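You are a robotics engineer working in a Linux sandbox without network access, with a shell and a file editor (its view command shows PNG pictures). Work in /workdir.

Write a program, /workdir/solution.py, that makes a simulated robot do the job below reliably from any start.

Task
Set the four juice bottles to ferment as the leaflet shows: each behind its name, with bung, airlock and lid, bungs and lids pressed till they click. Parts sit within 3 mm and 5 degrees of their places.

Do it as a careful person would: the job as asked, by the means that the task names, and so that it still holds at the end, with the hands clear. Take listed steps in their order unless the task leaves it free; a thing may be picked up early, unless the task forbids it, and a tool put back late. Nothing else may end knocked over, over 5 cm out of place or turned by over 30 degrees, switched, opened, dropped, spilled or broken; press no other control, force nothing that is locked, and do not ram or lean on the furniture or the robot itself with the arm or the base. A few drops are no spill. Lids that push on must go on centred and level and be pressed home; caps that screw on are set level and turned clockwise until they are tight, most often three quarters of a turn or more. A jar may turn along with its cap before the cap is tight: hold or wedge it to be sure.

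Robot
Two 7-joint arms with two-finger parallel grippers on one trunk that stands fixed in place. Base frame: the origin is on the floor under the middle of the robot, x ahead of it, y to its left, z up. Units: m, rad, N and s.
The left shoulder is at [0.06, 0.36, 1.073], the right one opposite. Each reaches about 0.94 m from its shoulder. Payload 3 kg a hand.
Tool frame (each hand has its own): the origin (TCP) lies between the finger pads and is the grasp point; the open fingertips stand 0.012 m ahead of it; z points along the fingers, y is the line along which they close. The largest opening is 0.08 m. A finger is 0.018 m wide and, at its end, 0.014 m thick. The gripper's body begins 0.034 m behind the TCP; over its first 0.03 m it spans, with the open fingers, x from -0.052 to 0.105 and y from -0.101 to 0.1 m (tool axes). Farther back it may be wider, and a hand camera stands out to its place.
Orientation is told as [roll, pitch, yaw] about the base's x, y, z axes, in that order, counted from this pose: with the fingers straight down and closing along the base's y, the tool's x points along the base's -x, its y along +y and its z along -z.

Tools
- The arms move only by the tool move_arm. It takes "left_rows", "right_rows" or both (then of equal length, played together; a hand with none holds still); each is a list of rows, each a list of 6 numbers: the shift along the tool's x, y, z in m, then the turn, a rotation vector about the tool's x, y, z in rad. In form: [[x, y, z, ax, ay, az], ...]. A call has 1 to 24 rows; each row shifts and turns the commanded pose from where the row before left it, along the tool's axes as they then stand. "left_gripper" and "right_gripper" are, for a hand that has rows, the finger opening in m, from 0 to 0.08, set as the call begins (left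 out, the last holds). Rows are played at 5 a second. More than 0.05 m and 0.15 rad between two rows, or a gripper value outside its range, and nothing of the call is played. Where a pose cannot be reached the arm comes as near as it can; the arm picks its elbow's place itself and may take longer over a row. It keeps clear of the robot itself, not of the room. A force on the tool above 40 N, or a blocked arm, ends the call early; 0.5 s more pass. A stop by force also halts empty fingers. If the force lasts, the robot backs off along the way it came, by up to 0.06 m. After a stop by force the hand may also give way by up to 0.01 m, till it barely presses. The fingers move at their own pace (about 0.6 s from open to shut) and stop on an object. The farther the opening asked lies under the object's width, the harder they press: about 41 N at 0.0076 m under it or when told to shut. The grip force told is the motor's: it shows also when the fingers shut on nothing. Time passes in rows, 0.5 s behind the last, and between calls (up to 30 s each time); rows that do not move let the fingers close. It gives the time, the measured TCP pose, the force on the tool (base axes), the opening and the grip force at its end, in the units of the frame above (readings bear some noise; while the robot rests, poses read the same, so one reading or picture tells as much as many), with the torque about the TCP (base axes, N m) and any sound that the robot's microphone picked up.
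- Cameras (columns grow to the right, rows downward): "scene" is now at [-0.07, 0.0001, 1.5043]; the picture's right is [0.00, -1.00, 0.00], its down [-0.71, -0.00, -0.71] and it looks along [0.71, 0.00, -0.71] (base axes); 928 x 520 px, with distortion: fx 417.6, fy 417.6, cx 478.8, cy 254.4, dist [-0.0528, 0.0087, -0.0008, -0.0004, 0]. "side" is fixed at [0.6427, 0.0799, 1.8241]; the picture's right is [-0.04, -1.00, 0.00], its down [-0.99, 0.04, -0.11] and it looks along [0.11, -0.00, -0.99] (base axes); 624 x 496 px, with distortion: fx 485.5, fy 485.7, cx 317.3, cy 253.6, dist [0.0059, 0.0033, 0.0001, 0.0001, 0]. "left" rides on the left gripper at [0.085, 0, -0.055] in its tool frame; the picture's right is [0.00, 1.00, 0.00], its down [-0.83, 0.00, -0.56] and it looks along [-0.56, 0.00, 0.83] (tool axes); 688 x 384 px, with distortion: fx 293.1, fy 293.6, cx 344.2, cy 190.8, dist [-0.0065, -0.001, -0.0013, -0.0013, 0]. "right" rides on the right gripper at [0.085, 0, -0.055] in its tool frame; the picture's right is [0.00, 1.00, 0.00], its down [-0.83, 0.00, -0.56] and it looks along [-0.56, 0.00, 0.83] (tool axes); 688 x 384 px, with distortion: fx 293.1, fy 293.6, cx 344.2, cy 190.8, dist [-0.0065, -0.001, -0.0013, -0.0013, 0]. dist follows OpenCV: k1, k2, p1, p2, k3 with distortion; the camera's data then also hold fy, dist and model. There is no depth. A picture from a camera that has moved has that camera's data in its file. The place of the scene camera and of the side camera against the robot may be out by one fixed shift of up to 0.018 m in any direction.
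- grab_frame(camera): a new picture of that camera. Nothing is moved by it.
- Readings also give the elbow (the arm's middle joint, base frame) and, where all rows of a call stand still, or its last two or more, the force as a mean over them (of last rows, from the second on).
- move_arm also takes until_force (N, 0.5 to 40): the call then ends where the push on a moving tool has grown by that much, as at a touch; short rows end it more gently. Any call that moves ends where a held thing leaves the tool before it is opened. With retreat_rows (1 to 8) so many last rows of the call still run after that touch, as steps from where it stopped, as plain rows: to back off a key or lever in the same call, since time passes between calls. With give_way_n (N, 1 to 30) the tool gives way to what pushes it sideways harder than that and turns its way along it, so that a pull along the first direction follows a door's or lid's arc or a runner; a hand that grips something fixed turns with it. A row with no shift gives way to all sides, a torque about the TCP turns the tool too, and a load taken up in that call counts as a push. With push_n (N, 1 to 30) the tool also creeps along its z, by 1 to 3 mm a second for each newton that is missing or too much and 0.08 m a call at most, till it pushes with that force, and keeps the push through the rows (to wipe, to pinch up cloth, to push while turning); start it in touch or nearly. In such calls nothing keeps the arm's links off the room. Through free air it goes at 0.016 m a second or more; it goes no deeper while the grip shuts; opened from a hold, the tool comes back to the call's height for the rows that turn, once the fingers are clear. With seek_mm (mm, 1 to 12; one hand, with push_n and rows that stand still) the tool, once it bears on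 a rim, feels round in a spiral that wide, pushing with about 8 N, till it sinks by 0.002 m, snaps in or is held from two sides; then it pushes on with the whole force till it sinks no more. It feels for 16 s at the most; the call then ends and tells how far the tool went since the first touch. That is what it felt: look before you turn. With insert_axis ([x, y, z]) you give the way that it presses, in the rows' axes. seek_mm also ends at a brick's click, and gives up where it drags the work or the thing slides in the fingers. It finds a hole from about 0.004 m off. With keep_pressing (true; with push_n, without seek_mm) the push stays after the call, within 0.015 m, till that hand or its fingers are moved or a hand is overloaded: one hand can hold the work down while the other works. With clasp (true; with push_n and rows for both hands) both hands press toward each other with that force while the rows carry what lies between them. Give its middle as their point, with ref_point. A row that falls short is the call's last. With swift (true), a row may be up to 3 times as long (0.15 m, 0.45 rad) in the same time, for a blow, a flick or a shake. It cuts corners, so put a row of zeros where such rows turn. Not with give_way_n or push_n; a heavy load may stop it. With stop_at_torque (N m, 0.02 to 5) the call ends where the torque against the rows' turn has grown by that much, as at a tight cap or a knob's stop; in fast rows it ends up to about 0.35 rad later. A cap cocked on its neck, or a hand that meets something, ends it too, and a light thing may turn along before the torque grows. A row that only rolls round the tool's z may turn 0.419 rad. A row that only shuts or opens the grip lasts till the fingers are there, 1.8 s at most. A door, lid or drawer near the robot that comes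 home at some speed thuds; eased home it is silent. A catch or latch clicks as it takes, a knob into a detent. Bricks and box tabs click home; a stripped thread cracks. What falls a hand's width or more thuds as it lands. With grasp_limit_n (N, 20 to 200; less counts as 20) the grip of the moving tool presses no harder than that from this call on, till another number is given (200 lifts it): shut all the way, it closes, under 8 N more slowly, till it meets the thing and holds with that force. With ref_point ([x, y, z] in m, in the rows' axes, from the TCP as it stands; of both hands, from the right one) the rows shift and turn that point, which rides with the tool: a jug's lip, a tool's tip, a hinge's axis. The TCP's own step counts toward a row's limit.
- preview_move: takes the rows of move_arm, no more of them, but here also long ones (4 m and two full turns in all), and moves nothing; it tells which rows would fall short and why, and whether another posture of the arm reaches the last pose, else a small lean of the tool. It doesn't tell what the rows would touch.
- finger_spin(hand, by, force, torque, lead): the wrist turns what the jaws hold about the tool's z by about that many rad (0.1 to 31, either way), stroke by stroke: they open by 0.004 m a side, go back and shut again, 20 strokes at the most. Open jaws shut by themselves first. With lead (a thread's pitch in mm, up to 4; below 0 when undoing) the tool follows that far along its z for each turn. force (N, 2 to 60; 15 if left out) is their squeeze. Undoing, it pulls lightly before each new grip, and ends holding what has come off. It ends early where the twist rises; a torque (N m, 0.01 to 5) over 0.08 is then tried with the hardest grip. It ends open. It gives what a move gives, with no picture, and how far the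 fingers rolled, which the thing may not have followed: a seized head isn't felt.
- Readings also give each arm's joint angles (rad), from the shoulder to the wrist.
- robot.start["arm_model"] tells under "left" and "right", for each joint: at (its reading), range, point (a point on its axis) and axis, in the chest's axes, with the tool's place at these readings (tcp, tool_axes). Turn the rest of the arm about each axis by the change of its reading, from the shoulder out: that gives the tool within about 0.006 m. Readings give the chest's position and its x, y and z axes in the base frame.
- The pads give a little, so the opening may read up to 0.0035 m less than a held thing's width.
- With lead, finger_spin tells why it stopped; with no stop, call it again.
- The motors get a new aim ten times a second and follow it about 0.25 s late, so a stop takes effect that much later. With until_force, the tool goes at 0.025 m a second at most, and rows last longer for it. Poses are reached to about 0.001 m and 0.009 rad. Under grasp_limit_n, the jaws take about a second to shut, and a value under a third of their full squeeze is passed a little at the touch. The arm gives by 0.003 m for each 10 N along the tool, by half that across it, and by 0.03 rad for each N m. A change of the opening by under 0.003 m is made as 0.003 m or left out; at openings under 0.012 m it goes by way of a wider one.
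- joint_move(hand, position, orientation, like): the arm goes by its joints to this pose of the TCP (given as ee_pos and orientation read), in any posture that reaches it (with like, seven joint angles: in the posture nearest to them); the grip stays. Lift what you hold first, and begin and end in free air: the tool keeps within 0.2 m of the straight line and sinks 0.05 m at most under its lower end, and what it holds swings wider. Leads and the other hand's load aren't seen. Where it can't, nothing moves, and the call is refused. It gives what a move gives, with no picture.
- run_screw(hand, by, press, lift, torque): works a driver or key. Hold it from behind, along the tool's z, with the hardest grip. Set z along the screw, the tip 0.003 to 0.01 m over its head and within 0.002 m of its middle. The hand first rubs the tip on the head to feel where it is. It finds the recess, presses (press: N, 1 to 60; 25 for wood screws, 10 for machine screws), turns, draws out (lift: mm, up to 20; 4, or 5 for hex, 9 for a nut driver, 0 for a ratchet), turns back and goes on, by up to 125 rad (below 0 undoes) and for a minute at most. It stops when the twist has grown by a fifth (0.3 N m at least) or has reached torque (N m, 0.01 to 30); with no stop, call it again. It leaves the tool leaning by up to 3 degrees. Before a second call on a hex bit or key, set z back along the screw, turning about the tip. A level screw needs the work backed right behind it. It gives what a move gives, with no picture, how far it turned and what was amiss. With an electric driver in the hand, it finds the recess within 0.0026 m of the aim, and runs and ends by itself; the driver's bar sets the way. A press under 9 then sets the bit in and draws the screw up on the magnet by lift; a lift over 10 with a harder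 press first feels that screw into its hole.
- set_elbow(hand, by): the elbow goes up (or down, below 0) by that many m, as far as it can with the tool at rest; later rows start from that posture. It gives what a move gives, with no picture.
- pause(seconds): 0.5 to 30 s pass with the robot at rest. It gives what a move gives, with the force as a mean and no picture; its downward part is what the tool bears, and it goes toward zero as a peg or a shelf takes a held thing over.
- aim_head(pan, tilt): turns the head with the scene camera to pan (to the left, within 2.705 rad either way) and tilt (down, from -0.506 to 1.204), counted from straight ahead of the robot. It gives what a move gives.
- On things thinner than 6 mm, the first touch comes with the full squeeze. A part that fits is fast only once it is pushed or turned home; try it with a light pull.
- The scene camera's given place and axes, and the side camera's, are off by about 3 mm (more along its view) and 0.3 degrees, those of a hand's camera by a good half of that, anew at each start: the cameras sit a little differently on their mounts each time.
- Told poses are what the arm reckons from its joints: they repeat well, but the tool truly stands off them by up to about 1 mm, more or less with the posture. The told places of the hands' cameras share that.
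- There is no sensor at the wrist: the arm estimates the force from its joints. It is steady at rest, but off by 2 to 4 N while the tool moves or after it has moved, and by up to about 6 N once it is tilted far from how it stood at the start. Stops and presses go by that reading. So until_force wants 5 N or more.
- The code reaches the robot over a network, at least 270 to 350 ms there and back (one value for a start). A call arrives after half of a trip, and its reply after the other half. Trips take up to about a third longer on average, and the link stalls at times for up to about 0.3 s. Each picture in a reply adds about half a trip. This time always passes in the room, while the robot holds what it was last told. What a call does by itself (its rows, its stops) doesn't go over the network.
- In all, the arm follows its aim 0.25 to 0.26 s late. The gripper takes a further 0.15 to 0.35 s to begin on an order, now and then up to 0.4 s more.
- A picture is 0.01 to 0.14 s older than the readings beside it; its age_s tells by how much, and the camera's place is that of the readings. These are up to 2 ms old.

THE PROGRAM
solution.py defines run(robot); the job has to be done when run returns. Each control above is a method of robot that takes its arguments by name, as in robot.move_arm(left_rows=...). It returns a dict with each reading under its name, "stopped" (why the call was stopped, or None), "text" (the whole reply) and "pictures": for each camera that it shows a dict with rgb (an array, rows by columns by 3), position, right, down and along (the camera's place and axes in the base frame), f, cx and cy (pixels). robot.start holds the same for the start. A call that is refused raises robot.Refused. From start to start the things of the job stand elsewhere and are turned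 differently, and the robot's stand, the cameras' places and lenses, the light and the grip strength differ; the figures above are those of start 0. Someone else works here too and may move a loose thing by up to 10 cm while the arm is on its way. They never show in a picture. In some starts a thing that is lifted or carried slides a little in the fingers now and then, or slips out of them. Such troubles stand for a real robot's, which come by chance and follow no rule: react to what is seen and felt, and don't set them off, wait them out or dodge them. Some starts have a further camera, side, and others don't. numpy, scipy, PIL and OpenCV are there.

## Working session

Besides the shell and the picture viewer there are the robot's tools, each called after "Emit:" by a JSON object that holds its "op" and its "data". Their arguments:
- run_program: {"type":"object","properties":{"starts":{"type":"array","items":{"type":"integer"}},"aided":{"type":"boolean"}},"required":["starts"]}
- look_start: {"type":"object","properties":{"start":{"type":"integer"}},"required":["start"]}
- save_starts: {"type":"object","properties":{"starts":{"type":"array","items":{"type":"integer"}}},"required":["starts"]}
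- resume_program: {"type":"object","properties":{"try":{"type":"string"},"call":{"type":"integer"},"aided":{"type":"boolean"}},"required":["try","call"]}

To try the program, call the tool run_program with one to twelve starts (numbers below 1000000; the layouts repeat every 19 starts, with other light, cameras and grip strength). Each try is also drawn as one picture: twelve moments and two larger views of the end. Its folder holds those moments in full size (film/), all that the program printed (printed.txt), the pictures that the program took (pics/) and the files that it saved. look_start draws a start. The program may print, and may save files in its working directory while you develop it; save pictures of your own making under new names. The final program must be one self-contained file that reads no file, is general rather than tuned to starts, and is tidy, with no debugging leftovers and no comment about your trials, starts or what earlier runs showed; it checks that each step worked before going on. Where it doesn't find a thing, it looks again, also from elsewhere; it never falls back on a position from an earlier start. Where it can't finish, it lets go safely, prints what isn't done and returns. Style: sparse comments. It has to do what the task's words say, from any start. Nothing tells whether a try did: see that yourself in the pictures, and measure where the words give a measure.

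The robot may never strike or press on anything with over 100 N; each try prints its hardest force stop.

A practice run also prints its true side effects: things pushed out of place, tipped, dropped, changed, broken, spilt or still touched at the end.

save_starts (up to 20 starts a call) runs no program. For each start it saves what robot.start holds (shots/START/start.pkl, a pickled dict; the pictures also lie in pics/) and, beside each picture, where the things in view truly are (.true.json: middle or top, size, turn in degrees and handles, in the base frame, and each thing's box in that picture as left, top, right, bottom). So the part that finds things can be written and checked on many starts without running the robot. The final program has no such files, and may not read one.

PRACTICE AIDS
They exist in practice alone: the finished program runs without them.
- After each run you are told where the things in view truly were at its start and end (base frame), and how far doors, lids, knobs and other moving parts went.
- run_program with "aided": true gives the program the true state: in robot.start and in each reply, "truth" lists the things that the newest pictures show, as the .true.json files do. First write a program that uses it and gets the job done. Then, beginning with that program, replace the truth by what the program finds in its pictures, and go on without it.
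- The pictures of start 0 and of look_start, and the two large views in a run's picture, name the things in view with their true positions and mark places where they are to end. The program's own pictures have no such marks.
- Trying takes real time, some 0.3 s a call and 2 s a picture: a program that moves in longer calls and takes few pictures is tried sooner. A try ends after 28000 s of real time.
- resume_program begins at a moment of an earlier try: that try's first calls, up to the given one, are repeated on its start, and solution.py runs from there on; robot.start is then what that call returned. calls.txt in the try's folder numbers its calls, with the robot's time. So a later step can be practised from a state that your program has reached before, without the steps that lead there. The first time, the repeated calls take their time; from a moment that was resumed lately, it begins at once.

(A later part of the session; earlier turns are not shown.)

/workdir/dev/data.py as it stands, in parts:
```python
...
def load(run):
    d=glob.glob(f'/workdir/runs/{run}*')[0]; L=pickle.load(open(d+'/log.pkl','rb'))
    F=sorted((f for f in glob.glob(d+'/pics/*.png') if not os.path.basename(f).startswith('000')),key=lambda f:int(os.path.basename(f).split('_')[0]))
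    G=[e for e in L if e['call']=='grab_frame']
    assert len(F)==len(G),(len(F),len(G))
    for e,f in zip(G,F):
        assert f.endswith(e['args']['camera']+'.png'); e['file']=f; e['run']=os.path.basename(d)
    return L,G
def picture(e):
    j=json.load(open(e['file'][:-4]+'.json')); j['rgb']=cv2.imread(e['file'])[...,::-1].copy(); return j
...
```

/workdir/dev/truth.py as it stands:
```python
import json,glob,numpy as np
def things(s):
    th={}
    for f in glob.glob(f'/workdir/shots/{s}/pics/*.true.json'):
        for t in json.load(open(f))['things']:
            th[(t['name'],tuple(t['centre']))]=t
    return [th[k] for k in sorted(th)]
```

View /workdir/dev/a.png

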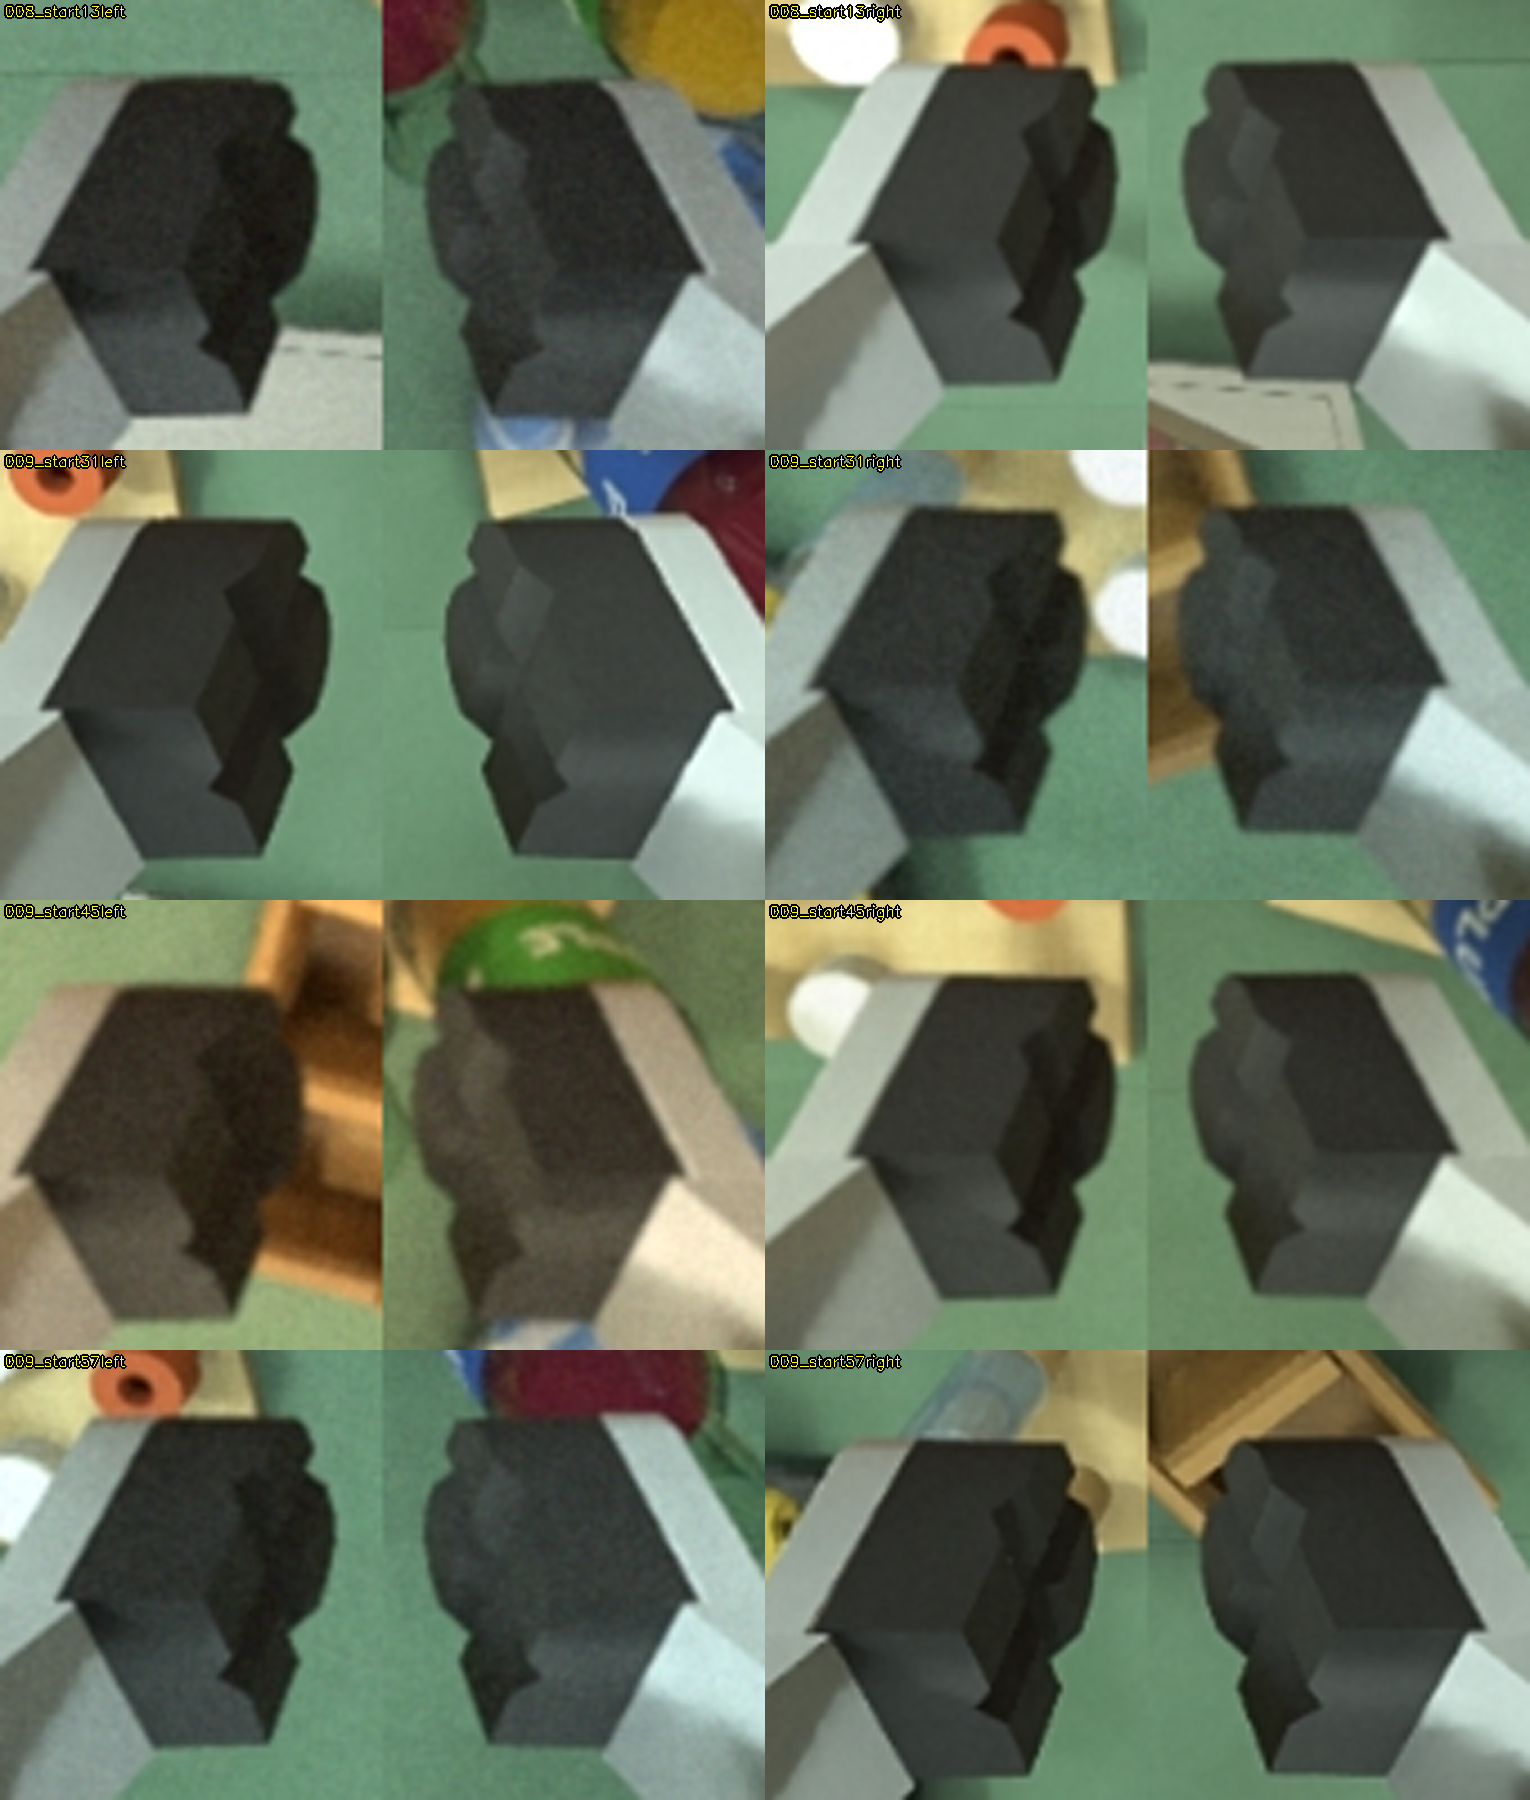

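```bash
cd /workdir; cat > /tmp/r.py <<'E'
import sys; sys.path.insert(0,'/workdir/dev')
from data import *
import collections
np.set_printoptions(precision=2,suppress=True,linewidth=200)
def proj(j,P):
    q=(np.asarray(P)-j['position'])@np.array([j['right'],j['down'],j['along']]).T
    return np.stack([j['f']*q[...,0]/q[...,2]+j['cx'],j['fy']*q[...,1]/q[...,2]+j['cy']],-1)
def feat(rgb):
    l=np.log(rgb.astype('f4')+6); return np.stack([l[...,0]-l[...,1],l[...,2]-l[...,1],l.mean(-1)],-1)
def table(F):
    F=F[:260:3,::3].reshape(-1,3); m=(F[:,0]<-.1)&(F[:,0]>-.8)&(F[:,1]<.1)&(F[:,1]>-.6)
    return np.median(F[m],0),m.mean()
items=[]
for run in ('008_start13','009_start31','009_start45','009_start57','009_start87'):
    for e in load(run)[1]:
        if e.get('tag') in ('survey','names','far','hover'): items.append((run+e['hand'],picture(e),e['reply']['truth'],e['tag']))
from truth import things
for s in range(19):
    for h in ('left','right'):
        f=f'/workdir/shots/{s}/pics/000_{h}.png'; items.append((f'{s}{h}',picture({'file':f}),things(s),'survey'))
ref={}; S=collections.defaultdict(list); T=collections.defaultdict(list)
for key,j,truth,tag in items:
    F=feat(cv2.GaussianBlur(j['rgb'],(0,0),1)); t,m=table(F); T[key].append(t)
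    if key not in ref: ref[key]=t
    G=F-ref[key]; eye=np.array(j['position'])
    def add(name,P):
        uv=np.rint(proj(j,P)).astype(int); ok=(uv[:,0]>0)&(uv[:,0]<688)&(uv[:,1]>0)&(uv[:,1]<262)
        if ok.all(): S[name].append(np.median(G[uv[:,1],uv[:,0]],0))
    for th in truth:
        c=np.array(th['centre']); n=th['name']; d=eye-c; a0=np.arctan2(d[1],d[0])
        def ring(r,z,w=np.pi): a=a0+np.linspace(-w,w,15); return c+np.stack([r*np.cos(a),r*np.sin(a),0*a+z],-1)
        if 'bottle' in n and 'stand' not in n:
            add(n[:4]+' label',np.vstack([ring(.0303,0,1),ring(.0303,-.025,1)])); add(n[:4]+' juice',ring(.015,.025))
        elif 'bung' in n: add('bung top',ring(.011,.013)); add('bung side',ring(.015,.006,.8))
        elif 'lid' in n:
            add('lid top',ring(.01,.0065)); add('lid side',ring(.0185,0,.6))
            if c[2]<.74: add('board',ring(.028,-.0065,1))
        elif 'airlock' in n and th['tilt']<10:
            add('airlock low',ring(.015,-.008,.6)); add('airlock mid',ring(.015,.012,.6))
            if c[2]<.78: add('socket',ring(.012,-.028,.6))
        elif 'airlock' in n: add('airlock lying',ring(.005,.01))
        elif 'stand' in n:
            y=np.radians(th['yaw']); u=np.array([np.cos(y),np.sin(y),0]); v=np.array([-np.sin(y),np.cos(y),0])
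            for sg in (1,-1):
                add('stand top',c+np.linspace(-.1,.1,15)[:,None]*u+sg*.038*v+[0,0,.0225])
                if sg*d@v>.1:
                    add('stand side',c+np.linspace(-.1,.1,15)[:,None]*u+sg*.041*v+[0,0,-.018 if sg<0 else 0])
                    if sg<0:
                        for nm,x in zip(('appl','pear','plum','cher'),(-.114,-.038,.038,.114)): add(nm+' plate',c+(x+np.linspace(-.028,.028,15))[:,None]*u-.041*v)
for k in sorted(S):
    a=np.array(S[k]); print('%-14s %4d'%(k,len(a)),*[np.percentile(a[:,i],[3,15,50,85,97]) for i in range(3)])
for k in list(T)[:10]: print(k,ref[k],np.percentile(np.array(T[k])-ref[k],[5,50,95],axis=0).T.ravel())
R=np.array(list(ref.values())); print(R.min(0),np.median(R,0),R.max(0))
E
python3 /tmp/r.py
```

```text
airlock low     356 [0.08 0.11 0.16 0.28 0.63] [-0.06  0.05  0.15  0.2   0.22] [-0.46 -0.18 -0.02  0.14  0.23]
airlock lying    61 [0.07 0.08 0.09 0.11 0.11] [0.23 0.24 0.25 0.26 0.27] [0.18 0.24 0.34 0.44 0.52]
airlock mid     282 [0.07 0.12 0.16 0.2  0.29] [0.01 0.11 0.16 0.2  0.21] [-0.29 -0.15 -0.02  0.11  0.21]
appl juice       70 [0.21 0.43 0.48 0.5  0.84] [-1.2  -1.17 -0.95 -0.46  0.13] [-0.5  -0.33 -0.18  0.01  0.2 ]
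appl label       87 [-0.36 -0.3  -0.12  0.19  0.34] [-0.76 -0.69 -0.6  -0.33 -0.19] [-1.01 -0.8  -0.51 -0.26 -0.  ]
appl plate       32 [-0.07 -0.04 -0.01  0.05  0.07] [-0.37 -0.31 -0.24 -0.18 -0.14] [-0.74 -0.48 -0.19 -0.07 -0.01]
board           403 [0.18 0.32 0.34 0.35 0.51] [-0.17 -0.13 -0.11 -0.09  0.02] [0.02 0.26 0.37 0.52 0.63]
bung side       492 [0.47 0.81 0.95 0.99 1.08] [-0.55 -0.47 -0.41 -0.27  0.08] [-1.1  -0.79 -0.56 -0.32 -0.01]
bung top        416 [0.13 0.23 0.82 0.89 0.91] [-0.29 -0.25 -0.21  0.15  0.21] [-0.32 -0.16  0.01  0.18  0.32]
cher juice      128 [0.24 0.78 1.41 1.59 1.71] [-0.07 -0.03  0.06  0.12  0.17] [-1.3  -0.97 -0.75 -0.44  0.01]
cher label      135 [0.3  0.63 1.   1.41 1.46] [-0.19 -0.13 -0.02  0.02  0.09] [-1.11 -0.84 -0.64 -0.41 -0.13]
cher plate       41 [0.59 0.65 0.72 0.87 1.08] [-0.28 -0.23  0.02  0.08  0.09] [-1.02 -0.73 -0.26 -0.09 -0.03]
lid side        447 [0.22 0.25 0.28 0.32 0.34] [-0.07 -0.02  0.04  0.14  0.18] [-0.15  0.06  0.22  0.46  0.62]
lid top         381 [0.21 0.24 0.26 0.3  0.31] [0.15 0.17 0.21 0.25 0.3 ] [0.5  0.61 0.7  0.87 0.93]
pear juice      104 [0.2  0.29 0.31 0.32 0.34] [-0.52 -0.5  -0.47 -0.35  0.14] [-0.16 -0.04  0.13  0.29  0.49]
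pear label      125 [0.25 0.37 0.39 0.42 0.69] [-1.38 -1.31 -0.98 -0.38  0.12] [-0.98 -0.79 -0.34 -0.08  0.07]
pear plate       47 [0.33 0.34 0.36 0.4  0.42] [-1.2  -1.15 -0.99 -0.64 -0.56] [-1.13 -0.72 -0.53 -0.33 -0.26]
plum juice      114 [0.29 0.72 1.01 1.19 1.24] [0.07 0.13 0.3  0.4  0.44] [-1.44 -0.9  -0.68 -0.45  0.18]
plum label      142 [-0.16 -0.09  0.09  0.36  0.87] [-0.25  0.09  0.46  0.67  0.73] [-1.13 -0.88 -0.53 -0.27 -0.11]
plum plate       50 [0.07 0.09 0.12 0.31 0.4 ] [-0.02  0.08  0.33  0.36  0.38] [-0.71 -0.59 -0.09  0.06  0.16]
socket          278 [0.2  0.31 0.42 0.46 0.48] [-0.38 -0.32 -0.27 -0.04  0.14] [-0.47 -0.32 -0.12  0.08  0.21]
stand side       56 [0.17 0.29 0.43 0.48 0.5 ] [-0.44 -0.41 -0.37 -0.19 -0.07] [-1.02 -0.71 -0.58 -0.42 -0.31]
stand top       124 [0.15 0.28 0.43 0.49 0.53] [-0.37 -0.31 -0.2  -0.05  0.07] [-0.72 -0.49 -0.07  0.16  0.27]
008_start13left [-0.28 -0.22  4.61] [ 0.    0.    0.02 -0.    0.    0.01 -0.08  0.09  0.15]
008_start13right [-0.27 -0.23  4.86] [-0.01 -0.    0.01 -0.01 -0.01  0.01 -0.23 -0.1  -0.  ]
009_start31left [-0.29 -0.24  4.66] [-0.    0.    0.01 -0.    0.01  0.02  0.    0.1   0.16]
009_start31right [-0.31 -0.21  4.86] [-0.01 -0.    0.02 -0.01 -0.    0.02 -0.14  0.    0.1 ]
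009_start45left [-0.13 -0.37  4.83] [-0.    0.    0.01 -0.    0.    0.01 -0.08  0.01  0.11]
009_start45right [-0.24 -0.28  4.92] [-0.01 -0.    0.   -0.02 -0.    0.01 -0.16 -0.07  0.02]
009_start57left [-0.32 -0.22  4.68] [-0.   -0.    0.01 -0.    0.    0.01 -0.01  0.07  0.22]
009_start57right [-0.29 -0.24  4.77] [-0.01  0.    0.01 -0.01 -0.    0.01 -0.17 -0.05  0.05]
009_start87left [-0.31 -0.23  4.58] [-0.   -0.    0.01 -0.    0.    0.01 -0.08  0.04  0.16]
009_start87right [-0.34 -0.19  4.69] [-0.    0.    0.01 -0.    0.    0.01 -0.17 -0.06 -0.  ]
[-0.36 -0.37  4.43] [-0.28 -0.22  4.83] [-0.13 -0.12  5.07]
```

```bash
cd /workdir; ls; wc -l src/* dev/*; cat src/a_base.py
```

```text
dev
pics
runs
shots
solution.py
src
start0
     169 src/a_base.py
     339 src/c_plan.py
      94 src/d_arm.py
     159 src/e_task.py
     157 src/z_aided.py
   14621 dev/a.png
   15400 dev/b.png
      45 dev/base.py
    5749 dev/c.png
      24 dev/cam.py
      28 dev/data.py
      31 dev/e2.py
      56 dev/e3.py
      44 dev/e4.py
      11 dev/e5.py
       9 dev/e6.py
      14 dev/lg.py
   16974 dev/m0.png
   16257 dev/m1.png
   16762 dev/m2.png
       9 dev/mont.py
      33 dev/t_plan.py
       7 dev/truth.py
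       5 dev/v.py
   86997 total
"""Sets four juice bottles to ferment: bottles, then bungs, airlocks and lids."""
from dataclasses import dataclass, field

import cv2
import numpy as np
from scipy.ndimage import map_coordinates
from scipy.spatial.transform import Rotation

UP = np.array([0.0, 0.0, 1.0])
SIDES = {'left': 1, 'right': -1}
TABLE = 0.720
BOARD = TABLE + 0.008
STAND_HALF = np.array([0.159, 0.041])
STAND_TOP = TABLE + 0.045
SLOTS = np.array([-0.114, -0.038, 0.038, 0.114])
CAMERA = np.array([0.085, 0.0, -0.055])
JUICES = ('apple', 'pear', 'plum', 'cherry')


@dataclass(frozen=True)
class Kind:
    name: str
    profile: tuple   # (height, radius) pairs from the base up
    width: float     # where it is gripped
    grip: float      # height of the lowest fingertip over the base
    squeeze: float
    seat: float      # height of the base when it is home
    mouth: float     # height of the rim that takes it
    clicks: bool = False

    @property
    def height(self):
        return self.profile[-1][0]


BOTTLE = Kind('bottle', ((0, .03), (.1, .03), (.125, .015), (.15, .015)), .030, .128, 45, TABLE + .010, STAND_TOP)
BUNG = Kind('bung', ((0, .01), (.012, .01), (.012, .015), (.026, .015)), .030, .0145, 20, TABLE + .148, TABLE + .160, True)
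AIRLOCK = Kind('airlock', ((0, .005), (.022, .005), (.022, .015), (.078, .015)), .030, .044, 25, TABLE + .152, TABLE + .174)
LID = Kind('lid', ((0, .0185), (.013, .0185)), .037, .0015, 30, TABLE + .220, TABLE + .230, True)
SOCKET = Kind('socket', ((0, .012), (.024, .012)), .024, 0, 0, 0, 0)
LEVELS = (BOTTLE, BUNG, AIRLOCK, LID)


class Trouble(Exception):
    """A step did not work out; the scene has to be looked at again."""


@dataclass(eq=False)
class Thing:
    kind: Kind
    base: np.ndarray
    axis: np.ndarray = field(default_factory=UP.copy)
    juice: str = None
    slot: int = None
    home: bool = False
    tries: int = 0

    @property
    def upright(self):
        return self.axis[2] > 0.9

    def at(self, height):
        return self.base + height * self.axis

    @property
    def middle(self):
        return self.at(self.kind.height / 2)


@dataclass
class Stand:
    centre: np.ndarray
    yaw: float
    names: tuple = None

    @property
    def axes(self):
        c, s = np.cos(self.yaw), np.sin(self.yaw)
        return np.array([[c, s], [-s, c]])

    def point(self, along, across, z):
        along, across, z = np.broadcast_arrays(along, across, z)
        xy = self.centre + np.stack([along, across], -1) @ self.axes
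        return np.concatenate([xy, z[..., None]], -1)


@dataclass
class World:
    stand: Stand = None
    things: list = field(default_factory=list)
    clutter: np.ndarray = None

    def stacked(self, slot, kind):
        return next((t for t in self.things if t.slot == slot and t.kind is kind), None)

    def seat(self, slot, kind):
        """Where the base of this kind of part belongs in a slot."""
        level = LEVELS.index(kind)
        under = self.stacked(slot, LEVELS[level - 1]) if level else None
        xy = under.at(under.kind.height)[:2] if under else self.stand.point(SLOTS[slot], 0, 0)[:2]
        return np.append(xy, kind.seat)


def unit(v):
    return v / np.maximum(np.linalg.norm(v, axis=-1, keepdims=True), 1e-9)


def dot(a, b):
    return (a * b).sum(-1)


def level_dir(heading):
    heading = np.asarray(heading, float)
    return np.stack([np.cos(heading), np.sin(heading), np.zeros_like(heading)], -1)


def tool_axes(heading, tilt):
    """Tool axes as columns. The fingers lean by tilt toward heading; the camera is on the other side."""
    heading, tilt = np.broadcast_arrays(heading, tilt)
    ahead, c, s = level_dir(heading), np.cos(tilt)[..., None], np.sin(tilt)[..., None]
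    return np.stack([-c * ahead - s * UP, np.cross(UP, ahead), s * ahead - c * UP], -1)


def tip_drop(tilt):
    return 0.012 * np.cos(tilt) + 0.009 * np.abs(np.sin(tilt))


@dataclass
class Pose:
    p: np.ndarray
    heading: float
    tilt: float

    @property
    def axes(self):
        return tool_axes(self.heading, self.tilt)

    def moved(self, by):
        return Pose(self.p + by, self.heading, self.tilt)


@dataclass
class Hold:
    """How a part sits in the fingers: its base in tool axes and the tilt at which it is upright."""
    thing: Thing
    base: np.ndarray
    tilt: float

    @property
    def axis(self):
        return np.array([-np.sin(self.tilt), 0, -np.cos(self.tilt)])

    def pose(self, base, heading):
        return Pose(base - tool_axes(heading, self.tilt) @ self.base, heading, self.tilt)

    def points(self):
        kind, across = self.thing.kind, np.array([0, 1.0, 0])
        z, r = np.array(kind.profile).T
        z = np.union1d(z, np.arange(0, kind.height, 0.015))
        turn = np.linspace(0, 2 * np.pi, 16, endpoint=False)[:, None]
        ring = np.cos(turn) * np.cross(across, self.axis) + np.sin(turn) * across
        return np.vstack([self.base + h * self.axis + radius_at(kind, h) * ring for h in z] + [self.base])


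def radius_at(kind, height):
    z, r = np.array(kind.profile).T
    return np.maximum(np.interp(height - 1e-5, z, r), np.interp(height + 1e-5, z, r))
```

```bash
cd /workdir; cat src/c_plan.py
```

```text
# ---------------------------------------------------------------- planning

def box_points(xs, ys, zs, step=0.011):
    ticks = [np.linspace(a, b, int(np.ceil((b - a) / step)) + 1) for a, b in (xs, ys, zs)]
    grid = np.stack(np.meshgrid(*ticks, indexing='ij'), -1)
    shell = np.ones(grid.shape[:3], bool)
    shell[1:-1, 1:-1, :-1] = False
    shell[1:-1, 1:-1, -1] = True
    return grid[shell]


def hand_points(opening):
    fingers = [(x, side * (opening / 2 + share * np.interp(-z, (-.012, .034), (.014, .026))), z)
               for x in (-.009, 0, .009) for side in (-1, 1) for share in (0, .5, 1)
               for z in np.linspace(.012, -.034, 7)]
    camera = box_points((.03, .105), (-.022, .022), (-.08, -.04))
    camera[:, 2] = np.minimum(camera[:, 2], .046 - camera[:, 0])
    turn = np.linspace(0, 2 * np.pi, 20, endpoint=False)
    flange = [(.052 * np.cos(a), .052 * np.sin(a), z) for a in turn for z in (-.1, -.13, -.16, -.2)]
    return np.vstack([fingers, camera, flange,
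                      box_points((-.021, .021), (-.103, .103), (-.05, -.034)),
                      box_points((-.032, .032), (-.103, .103), (-.09, -.065), 0.016),
                      box_points((-.052, -.02), (-.02, .02), (-.09, -.043))])


def shoulder(hand):
    return np.array([0.06, 0.36 * SIDES[hand], 1.073])


def posture(hand, p, axes):
    """Wrist place, its distance from the shoulder, wrist bend, forearm roll and hand roll, elbow up."""
    upper, fore, origin, z = 0.3266, 0.3928, shoulder(hand), axes[..., 2]
    back = unit(origin - p)
    for _ in range(5):
        back = unit(back - dot(back, z)[..., None] * z)
        wrist = p - 0.207 * z + 0.088 * back
        span = np.linalg.norm(wrist - origin, axis=-1)
        out = unit((wrist - origin) * (1, 1, 0))
        cosine = np.clip((span ** 2 + fore ** 2 - upper ** 2) / (2 * span * fore), -1, 1)
        pitch = (np.arcsin((wrist - origin)[..., 2] / span) - np.arccos(cosine) - 0.211)[..., None]
        forearm = np.cos(pitch) * out + np.sin(pitch) * UP
        offset, back = back, -forearm
    bend = np.arccos(np.clip(dot(forearm, z), -1, 1))
    twist = np.arctan2(dot(z, np.cross(UP, out)), dot(z, np.sin(pitch) * out - np.cos(pitch) * UP))
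    roll = SIDES[hand] * np.arctan2(dot(np.cross(axes[..., 0], offset), z), dot(offset, axes[..., 0]))
    return wrist, span, bend, twist, (roll + 1.25 * np.pi) % (2 * np.pi) - 1.25 * np.pi


MAX_SPAN = 0.704


def strain(hand, p, axes):
    """How awkward a pose is for the arm; infinite where it is out of reach."""
    _, span, bend, twist, roll = posture(hand, p, axes)
    cost = (np.maximum(span - 0.67, 0) / 0.025) ** 2 + (np.maximum(0.7 - bend, 0) / 0.25) ** 2
    cost += 0.1 * roll ** 2 + 0.3 * twist ** 2
    fine = (span < MAX_SPAN) & (bend > 0.3) & (np.abs(twist) < 2.3) & (np.abs(roll + np.pi / 4) < 2.72)
    return np.where(fine, cost, np.inf)


def unwound(hand, p, heading):
    """The value of a heading that lies within the wrist's turning range."""
    reach = p - shoulder(hand)
    middle = np.arctan2(reach[1], reach[0]) - SIDES[hand] * np.pi / 4
    return middle + (heading - middle + np.pi) % (2 * np.pi) - np.pi


class Relief:
    """Height map of everything on the table."""
    CELL, CORNER, SHAPE = 0.002, np.array([0.3, -0.8]), (460, 800)

    def __init__(self, world, without=()):
        self.top = np.full(self.SHAPE, TABLE, np.float32)
        self.grown = {}
        if world.clutter is not None:
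            self.top = np.maximum(self.top, world.clutter)
        if world.stand:
            corners = world.stand.point(*(STAND_HALF * [(1, 1), (1, -1), (-1, -1), (-1, 1)]).T, 0)
            cv2.fillConvexPoly(self.top, self.cells(corners)[:, ::-1].astype(np.int32), STAND_TOP)
        for thing in world.things:
            if thing not in without:
                self.add(thing)

    def cells(self, points):
        index = np.rint((points[..., :2] - self.CORNER) / self.CELL).astype(int)
        return np.clip(index, 0, np.array(self.SHAPE) - 1)

    def add(self, thing):
        low, high = self.cells(thing.middle - 0.1), self.cells(thing.middle + 0.1)
        x, y = (np.mgrid[low[0]:high[0], low[1]:high[1]].T * self.CELL + self.CORNER).T
        patch = self.top[low[0]:high[0], low[1]:high[1]]
        for h in np.linspace(0, thing.kind.height, 20):
            c, r = thing.at(h), radius_at(thing.kind, h)
            inside = np.hypot(x - c[0], y - c[1]) < r
            patch[inside] = np.maximum(patch[inside], c[2] + r * np.hypot(*thing.axis[:2]))

    def height(self, points, margin):
        if margin not in self.grown:
            size = 2 * round(margin / self.CELL) + 1
            self.grown[margin] = cv2.dilate(self.top, cv2.getStructuringElement(cv2.MORPH_ELLIPSE, (size, size)))
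        index = self.cells(points)
        return self.grown[margin][index[..., 0], index[..., 1]]

    def gap(self, hand, p, axes, body, margin):
        """Free height under the hand and its load, with everything widened by margin."""
        points = p[..., None, :] + body @ np.swapaxes(axes, -1, -2)
        wrist = posture(hand, p, axes)[0]
        under_wrist = wrist[..., 2] - 0.075 - self.height(wrist, 0.05)
        return np.minimum((points[..., 2] - self.height(points, margin)).min(-1), under_wrist)

    def crowding(self, hand, p, axes, body):
        cost = np.where(self.gap(hand, p, axes, body, 0.002) < 0.001, np.inf, 0)
        for margin, weight in ((0.004, 6), (0.008, 2), (0.014, 0.5)):
            cost += weight * (self.gap(hand, p, axes, body, margin) < 0.001)
        return cost

    def hidden(self, eye, target):
        share = np.linspace(0.08, 1, 24)[:, None]
        ray = target[..., None, :] + share * (eye - target)[..., None, :]
        return (ray[..., 2] < self.height(ray, 0.008)).any(-1)


HEADINGS = np.radians(np.arange(-180, 180, 10.0))


def opening_for(kind):
    return kind.width + (0.022 if kind is BOTTLE else 0.014)


def viewpoint(p, heading, tilt, target, rise, angle):
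    """A place above p from which the target lies at this angle from the fingers' direction."""
    ahead = level_dir(heading)
    eye = p + tool_axes(heading, tilt) @ CAMERA + rise * UP
    shift = dot(target - eye, ahead) - (eye - target)[..., 2] * np.tan(np.minimum(angle + tilt, 1.2))
    return p + rise * UP + np.clip(shift, -0.035, 0.035)[..., None] * ahead


def grasp_options(thing, upright_tilt):
    """Grasp poses that leave the thing upright at this tilt of the hand, and what each costs."""
    kind = thing.kind
    if thing.upright:
        height = min(kind.grip + tip_drop(upright_tilt), 0.058 if kind is AIRLOCK else 1)
        p = np.tile(thing.base + height * UP, (len(HEADINGS), 1))
        return Pose(p, HEADINGS, upright_tilt), 0
    tilt = upright_tilt - np.pi / 2 + np.arcsin(thing.axis[2])
    along, depth = np.array([(a, d) for a in ((.058, .064, .069) if kind is AIRLOCK else (.021,))
                             for d in (.011, .008, .005)]).T
    p = thing.at(along[:, None]) + (tip_drop(tilt) - depth)[:, None] * UP
    heading = np.full(len(p), np.arctan2(thing.axis[1], thing.axis[0]))
    return Pose(p, heading, tilt), 300 * (.011 - depth) + 150 * (along - along.min())


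def grasp_view(thing, grasp, rise=0.075):
    return Pose(viewpoint(grasp.p, grasp.heading, grasp.tilt, thing.at(0.6 * thing.kind.height), rise, 0.55),
                grasp.heading, grasp.tilt)


def seat_view(kind, goal, seat, rise=0.04):
    rise += kind.mouth - kind.seat
    if kind is BOTTLE:
        return goal.moved((rise - 0.015) * UP)
    target = seat + (kind.mouth - kind.seat) * UP
    return Pose(viewpoint(goal.p, goal.heading, goal.tilt, target, rise, 0.35), goal.heading, goal.tilt)


def hold_at(thing, grasp):
    axes = grasp.axes
    axis = thing.axis @ axes
    return Hold(thing, (thing.base - grasp.p) @ axes * (1, 0, 1), np.arctan2(-axis[0], -axis[2]))


def best_grasp(relief, hand, thing, upright_tilt):
    grasp, cost = grasp_options(thing, upright_tilt)
    view = grasp_view(thing, grasp)
    cost += strain(hand, grasp.p, grasp.axes) + 0.3 * strain(hand, view.p, view.axes)
    best = np.inf, None, None
    if np.isfinite(cost).any():
        cost += 1.5 * relief.hidden(view.p + view.axes @ CAMERA, thing.middle + 0 * view.p)
        for opening, extra in ((opening_for(thing.kind), 0), (thing.kind.width + 0.008, 3)):
            body = hand_points(opening)
            total = cost + extra + relief.crowding(hand, grasp.p, grasp.axes, body)
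            total[relief.gap(hand, view.p, view.axes, body, 0.008) < 0.005] = np.inf
            i = np.argmin(total)
            if total[i] < best[0]:
                best = total[i], Pose(grasp.p[i], grasp.heading[i], grasp.tilt), opening
            if best[0] < cost.min() + 3:
                break
    return best


def best_goal(relief, hand, hold, seat):
    """The cheapest pose that puts the held part on its seat."""
    kind = hold.thing.kind
    goal = hold.pose(seat, HEADINGS)
    view, body = seat_view(kind, goal, seat), hand_points(opening_for(kind))
    cost = strain(hand, goal.p, goal.axes) + 0.3 * strain(hand, view.p, view.axes)
    if np.isfinite(cost).any():
        cost += relief.crowding(hand, goal.p, goal.axes, body)
        cost += np.where(relief.gap(hand, view.p, view.axes, np.vstack([body, hold.points()]), 0.006) < 0.005, np.inf, 0)
        cost += 1.5 * relief.hidden(view.p + view.axes @ CAMERA, seat + (kind.mouth - kind.seat) * UP + 0 * view.p)
    i = np.argmin(cost)
    return cost[i], Pose(goal.p[i], HEADINGS[i], hold.tilt)


def stack_relief(world, slot, thing):
    return Relief(world, [t for t in world.things if t is thing or t.slot == slot])


@dataclass
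class Job:
    cost: float
    hand: str
    thing: Thing
    slot: int
    grasp: Pose
    opening: float
    goal: Pose
    final: bool = True


class Planner:
    """Chooses the next part to carry, the hand, the grasp and the slot."""

    def __init__(self, world, kind):
        self.world, self.kind = world, kind
        self.grasps, self.goals, self.reliefs = {}, {}, {}

    def grasp(self, hand, thing, tilt):
        if thing not in self.reliefs:
            self.reliefs[thing] = (Relief(self.world, [thing]) if thing.slot is None
                                   else stack_relief(self.world, thing.slot, thing))
        if (hand, thing, tilt) not in self.grasps:
            self.grasps[hand, thing, tilt] = best_grasp(self.reliefs[thing], hand, thing, np.radians(tilt))
        return self.grasps[hand, thing, tilt]

    def goal(self, hand, hold, slot):
        source = hold.thing if hold.thing.slot is not None else None
        if (slot, source) not in self.reliefs:
            self.reliefs[slot, source] = stack_relief(self.world, slot, source)
        key = hand, slot, source, round(hold.tilt, 2), tuple(hold.base.round(3))
        if key not in self.goals:
            self.goals[key] = best_goal(self.reliefs[slot, source], hand, hold, self.world.seat(slot, self.kind))
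        return self.goals[key]

    def direct(self, thing, slot):
        best = None
        for hand in SIDES:
            for tilt in (0, -10, 10, -20, 20, -30, 30) if thing.upright else (45, 40, 50, 35, 55, 60, 65):
                cost = 1.5 * thing.tries + (0.002 * tilt ** 2 + 0.02 * max(tilt, 0) if thing.upright else 0)
                if best and cost >= best.cost:
                    continue
                grasp_cost, grasp, opening = self.grasp(hand, thing, tilt)
                if np.isfinite(grasp_cost):
                    goal_cost, goal = self.goal(hand, hold_at(thing, grasp), slot)
                    cost += grasp_cost + goal_cost
                    if cost < (best.cost if best else np.inf):
                        best = Job(cost, hand, thing, slot, grasp, opening, goal)
        return best

    def relay(self, thing, slot, via):
        """First leg of a carry that no single arm can make: the part rests in another slot between."""
        resting = Thing(self.kind, self.world.seat(via, self.kind), slot=via)
        first, second = self.direct(thing, via), self.direct(resting, slot)
        if first and second:
            first.cost += second.cost + 8
            first.final = False
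            return first

    def next_job(self):
        world, kind = self.world, self.kind
        level = LEVELS.index(kind)
        parts = [t for t in world.things if t.kind is kind and not t.home and t.tries < 6 and graspable(t)]
        free = [s for s in range(4) if not world.stacked(s, kind)
                and (level == 0 or getattr(world.stacked(s, LEVELS[level - 1]), 'home', False))]
        choices, lying = [], []
        for slot in free:
            fitting = [t for t in parts if kind is not BOTTLE or t.juice == world.stand.names[slot]]
            jobs = [job for job in (self.direct(t, slot) for t in fitting) if job]
            lying += [job for job in jobs if not job.thing.upright]
            if min((job.cost for job in jobs), default=np.inf) > 10:
                relays = (self.relay(t, slot, via) for t in fitting if t.slot is None for via in free if via != slot)
                jobs += [job for job in relays if job]
            if jobs:
                choices.append(min(jobs, key=lambda job: job.cost - 20 * (job.thing.slot is not None)))
        resting = [job for job in choices if job.thing.slot is not None]
        relays = [job for job in choices if not job.final]
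        if resting or relays:
            return max(resting or relays, key=lambda job: job.cost)
        if lying and min(job.cost for job in lying) < 12:
            return min(lying, key=lambda job: job.cost)
        return max(choices, key=lambda job: job.cost, default=None)


def graspable(thing):
    return thing.upright or (abs(thing.axis[2]) < 0.4 and thing.kind in (AIRLOCK, BUNG))


def lookout(eyes, target):
    """The hand and pose that put a camera at one of these places with the target well in view."""
    heading, tilt, index = (a.ravel() for a in np.meshgrid(HEADINGS, np.radians([0, -10, -20, -30]), range(len(eyes))))
    axes, eye = tool_axes(heading, tilt), np.asarray(eyes)[index]
    p, way = eye - axes @ CAMERA, np.einsum('ni,nij->nj', unit(target - eye), axes)
    askew = (np.arctan2(-way[:, 0], way[:, 2]) - 0.5) ** 2 + 0.5 * way[:, 1] ** 2
    costs = {hand: strain(hand, p, axes) + 25 * askew + 0.3 * index for hand in SIDES}
    hand = min(costs, key=lambda hand: costs[hand].min())
    i = costs[hand].argmin()
    if not np.isfinite(costs[hand][i]):
        raise Trouble('no hand can look there')
    return hand, Pose(p[i], heading[i], tilt[i])


def route(relief, hand, start, goal, body):
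    """Waypoints from start to goal: straight up, across as low as is safe, straight down."""
    turn = unwound(hand, start.p, start.heading), unwound(hand, goal.p, goal.heading)
    steps = max(np.linalg.norm(goal.p - start.p) / 0.012, abs(turn[1] - turn[0]) / 0.07, abs(goal.tilt - start.tilt) / 0.07)
    share = np.linspace(0, 1, int(steps) + 3)
    heading, tilt = turn[0] + share * (turn[1] - turn[0]), start.tilt + share * (goal.tilt - start.tilt)
    axes = tool_axes(heading, tilt)
    p = start.p + share[:, None] * (goal.p - start.p)
    for _ in range(6):
        floor = p[:, 2] - relief.gap(hand, p, axes, body, 0.016) + 0.016
        floor[[0, -1]] = np.maximum(floor[[0, -1]], (start.p[2], goal.p[2]))
        p[:, 2] = upper_hull(floor)
        excess = np.maximum(posture(hand, p, axes)[1] - MAX_SPAN, 0)
        if excess[1:-1].max() < 0.001:
            break
        p[1:-1] += unit((shoulder(hand) - p) * (1, 1, 0))[1:-1] * (1.2 * excess[1:-1, None])
    return [Pose(*values) for values in zip(p, heading, tilt)]


def upper_hull(values):
    kept = []
    for i, v in enumerate(values):
        while len(kept) > 1 and (values[kept[-1]] - values[kept[-2]]) * (i - kept[-2]) <= (v - values[kept[-2]]) * (kept[-1] - kept[-2]):
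            kept.pop()
        kept.append(i)
    return np.interp(np.arange(len(values)), kept, values[kept])
```

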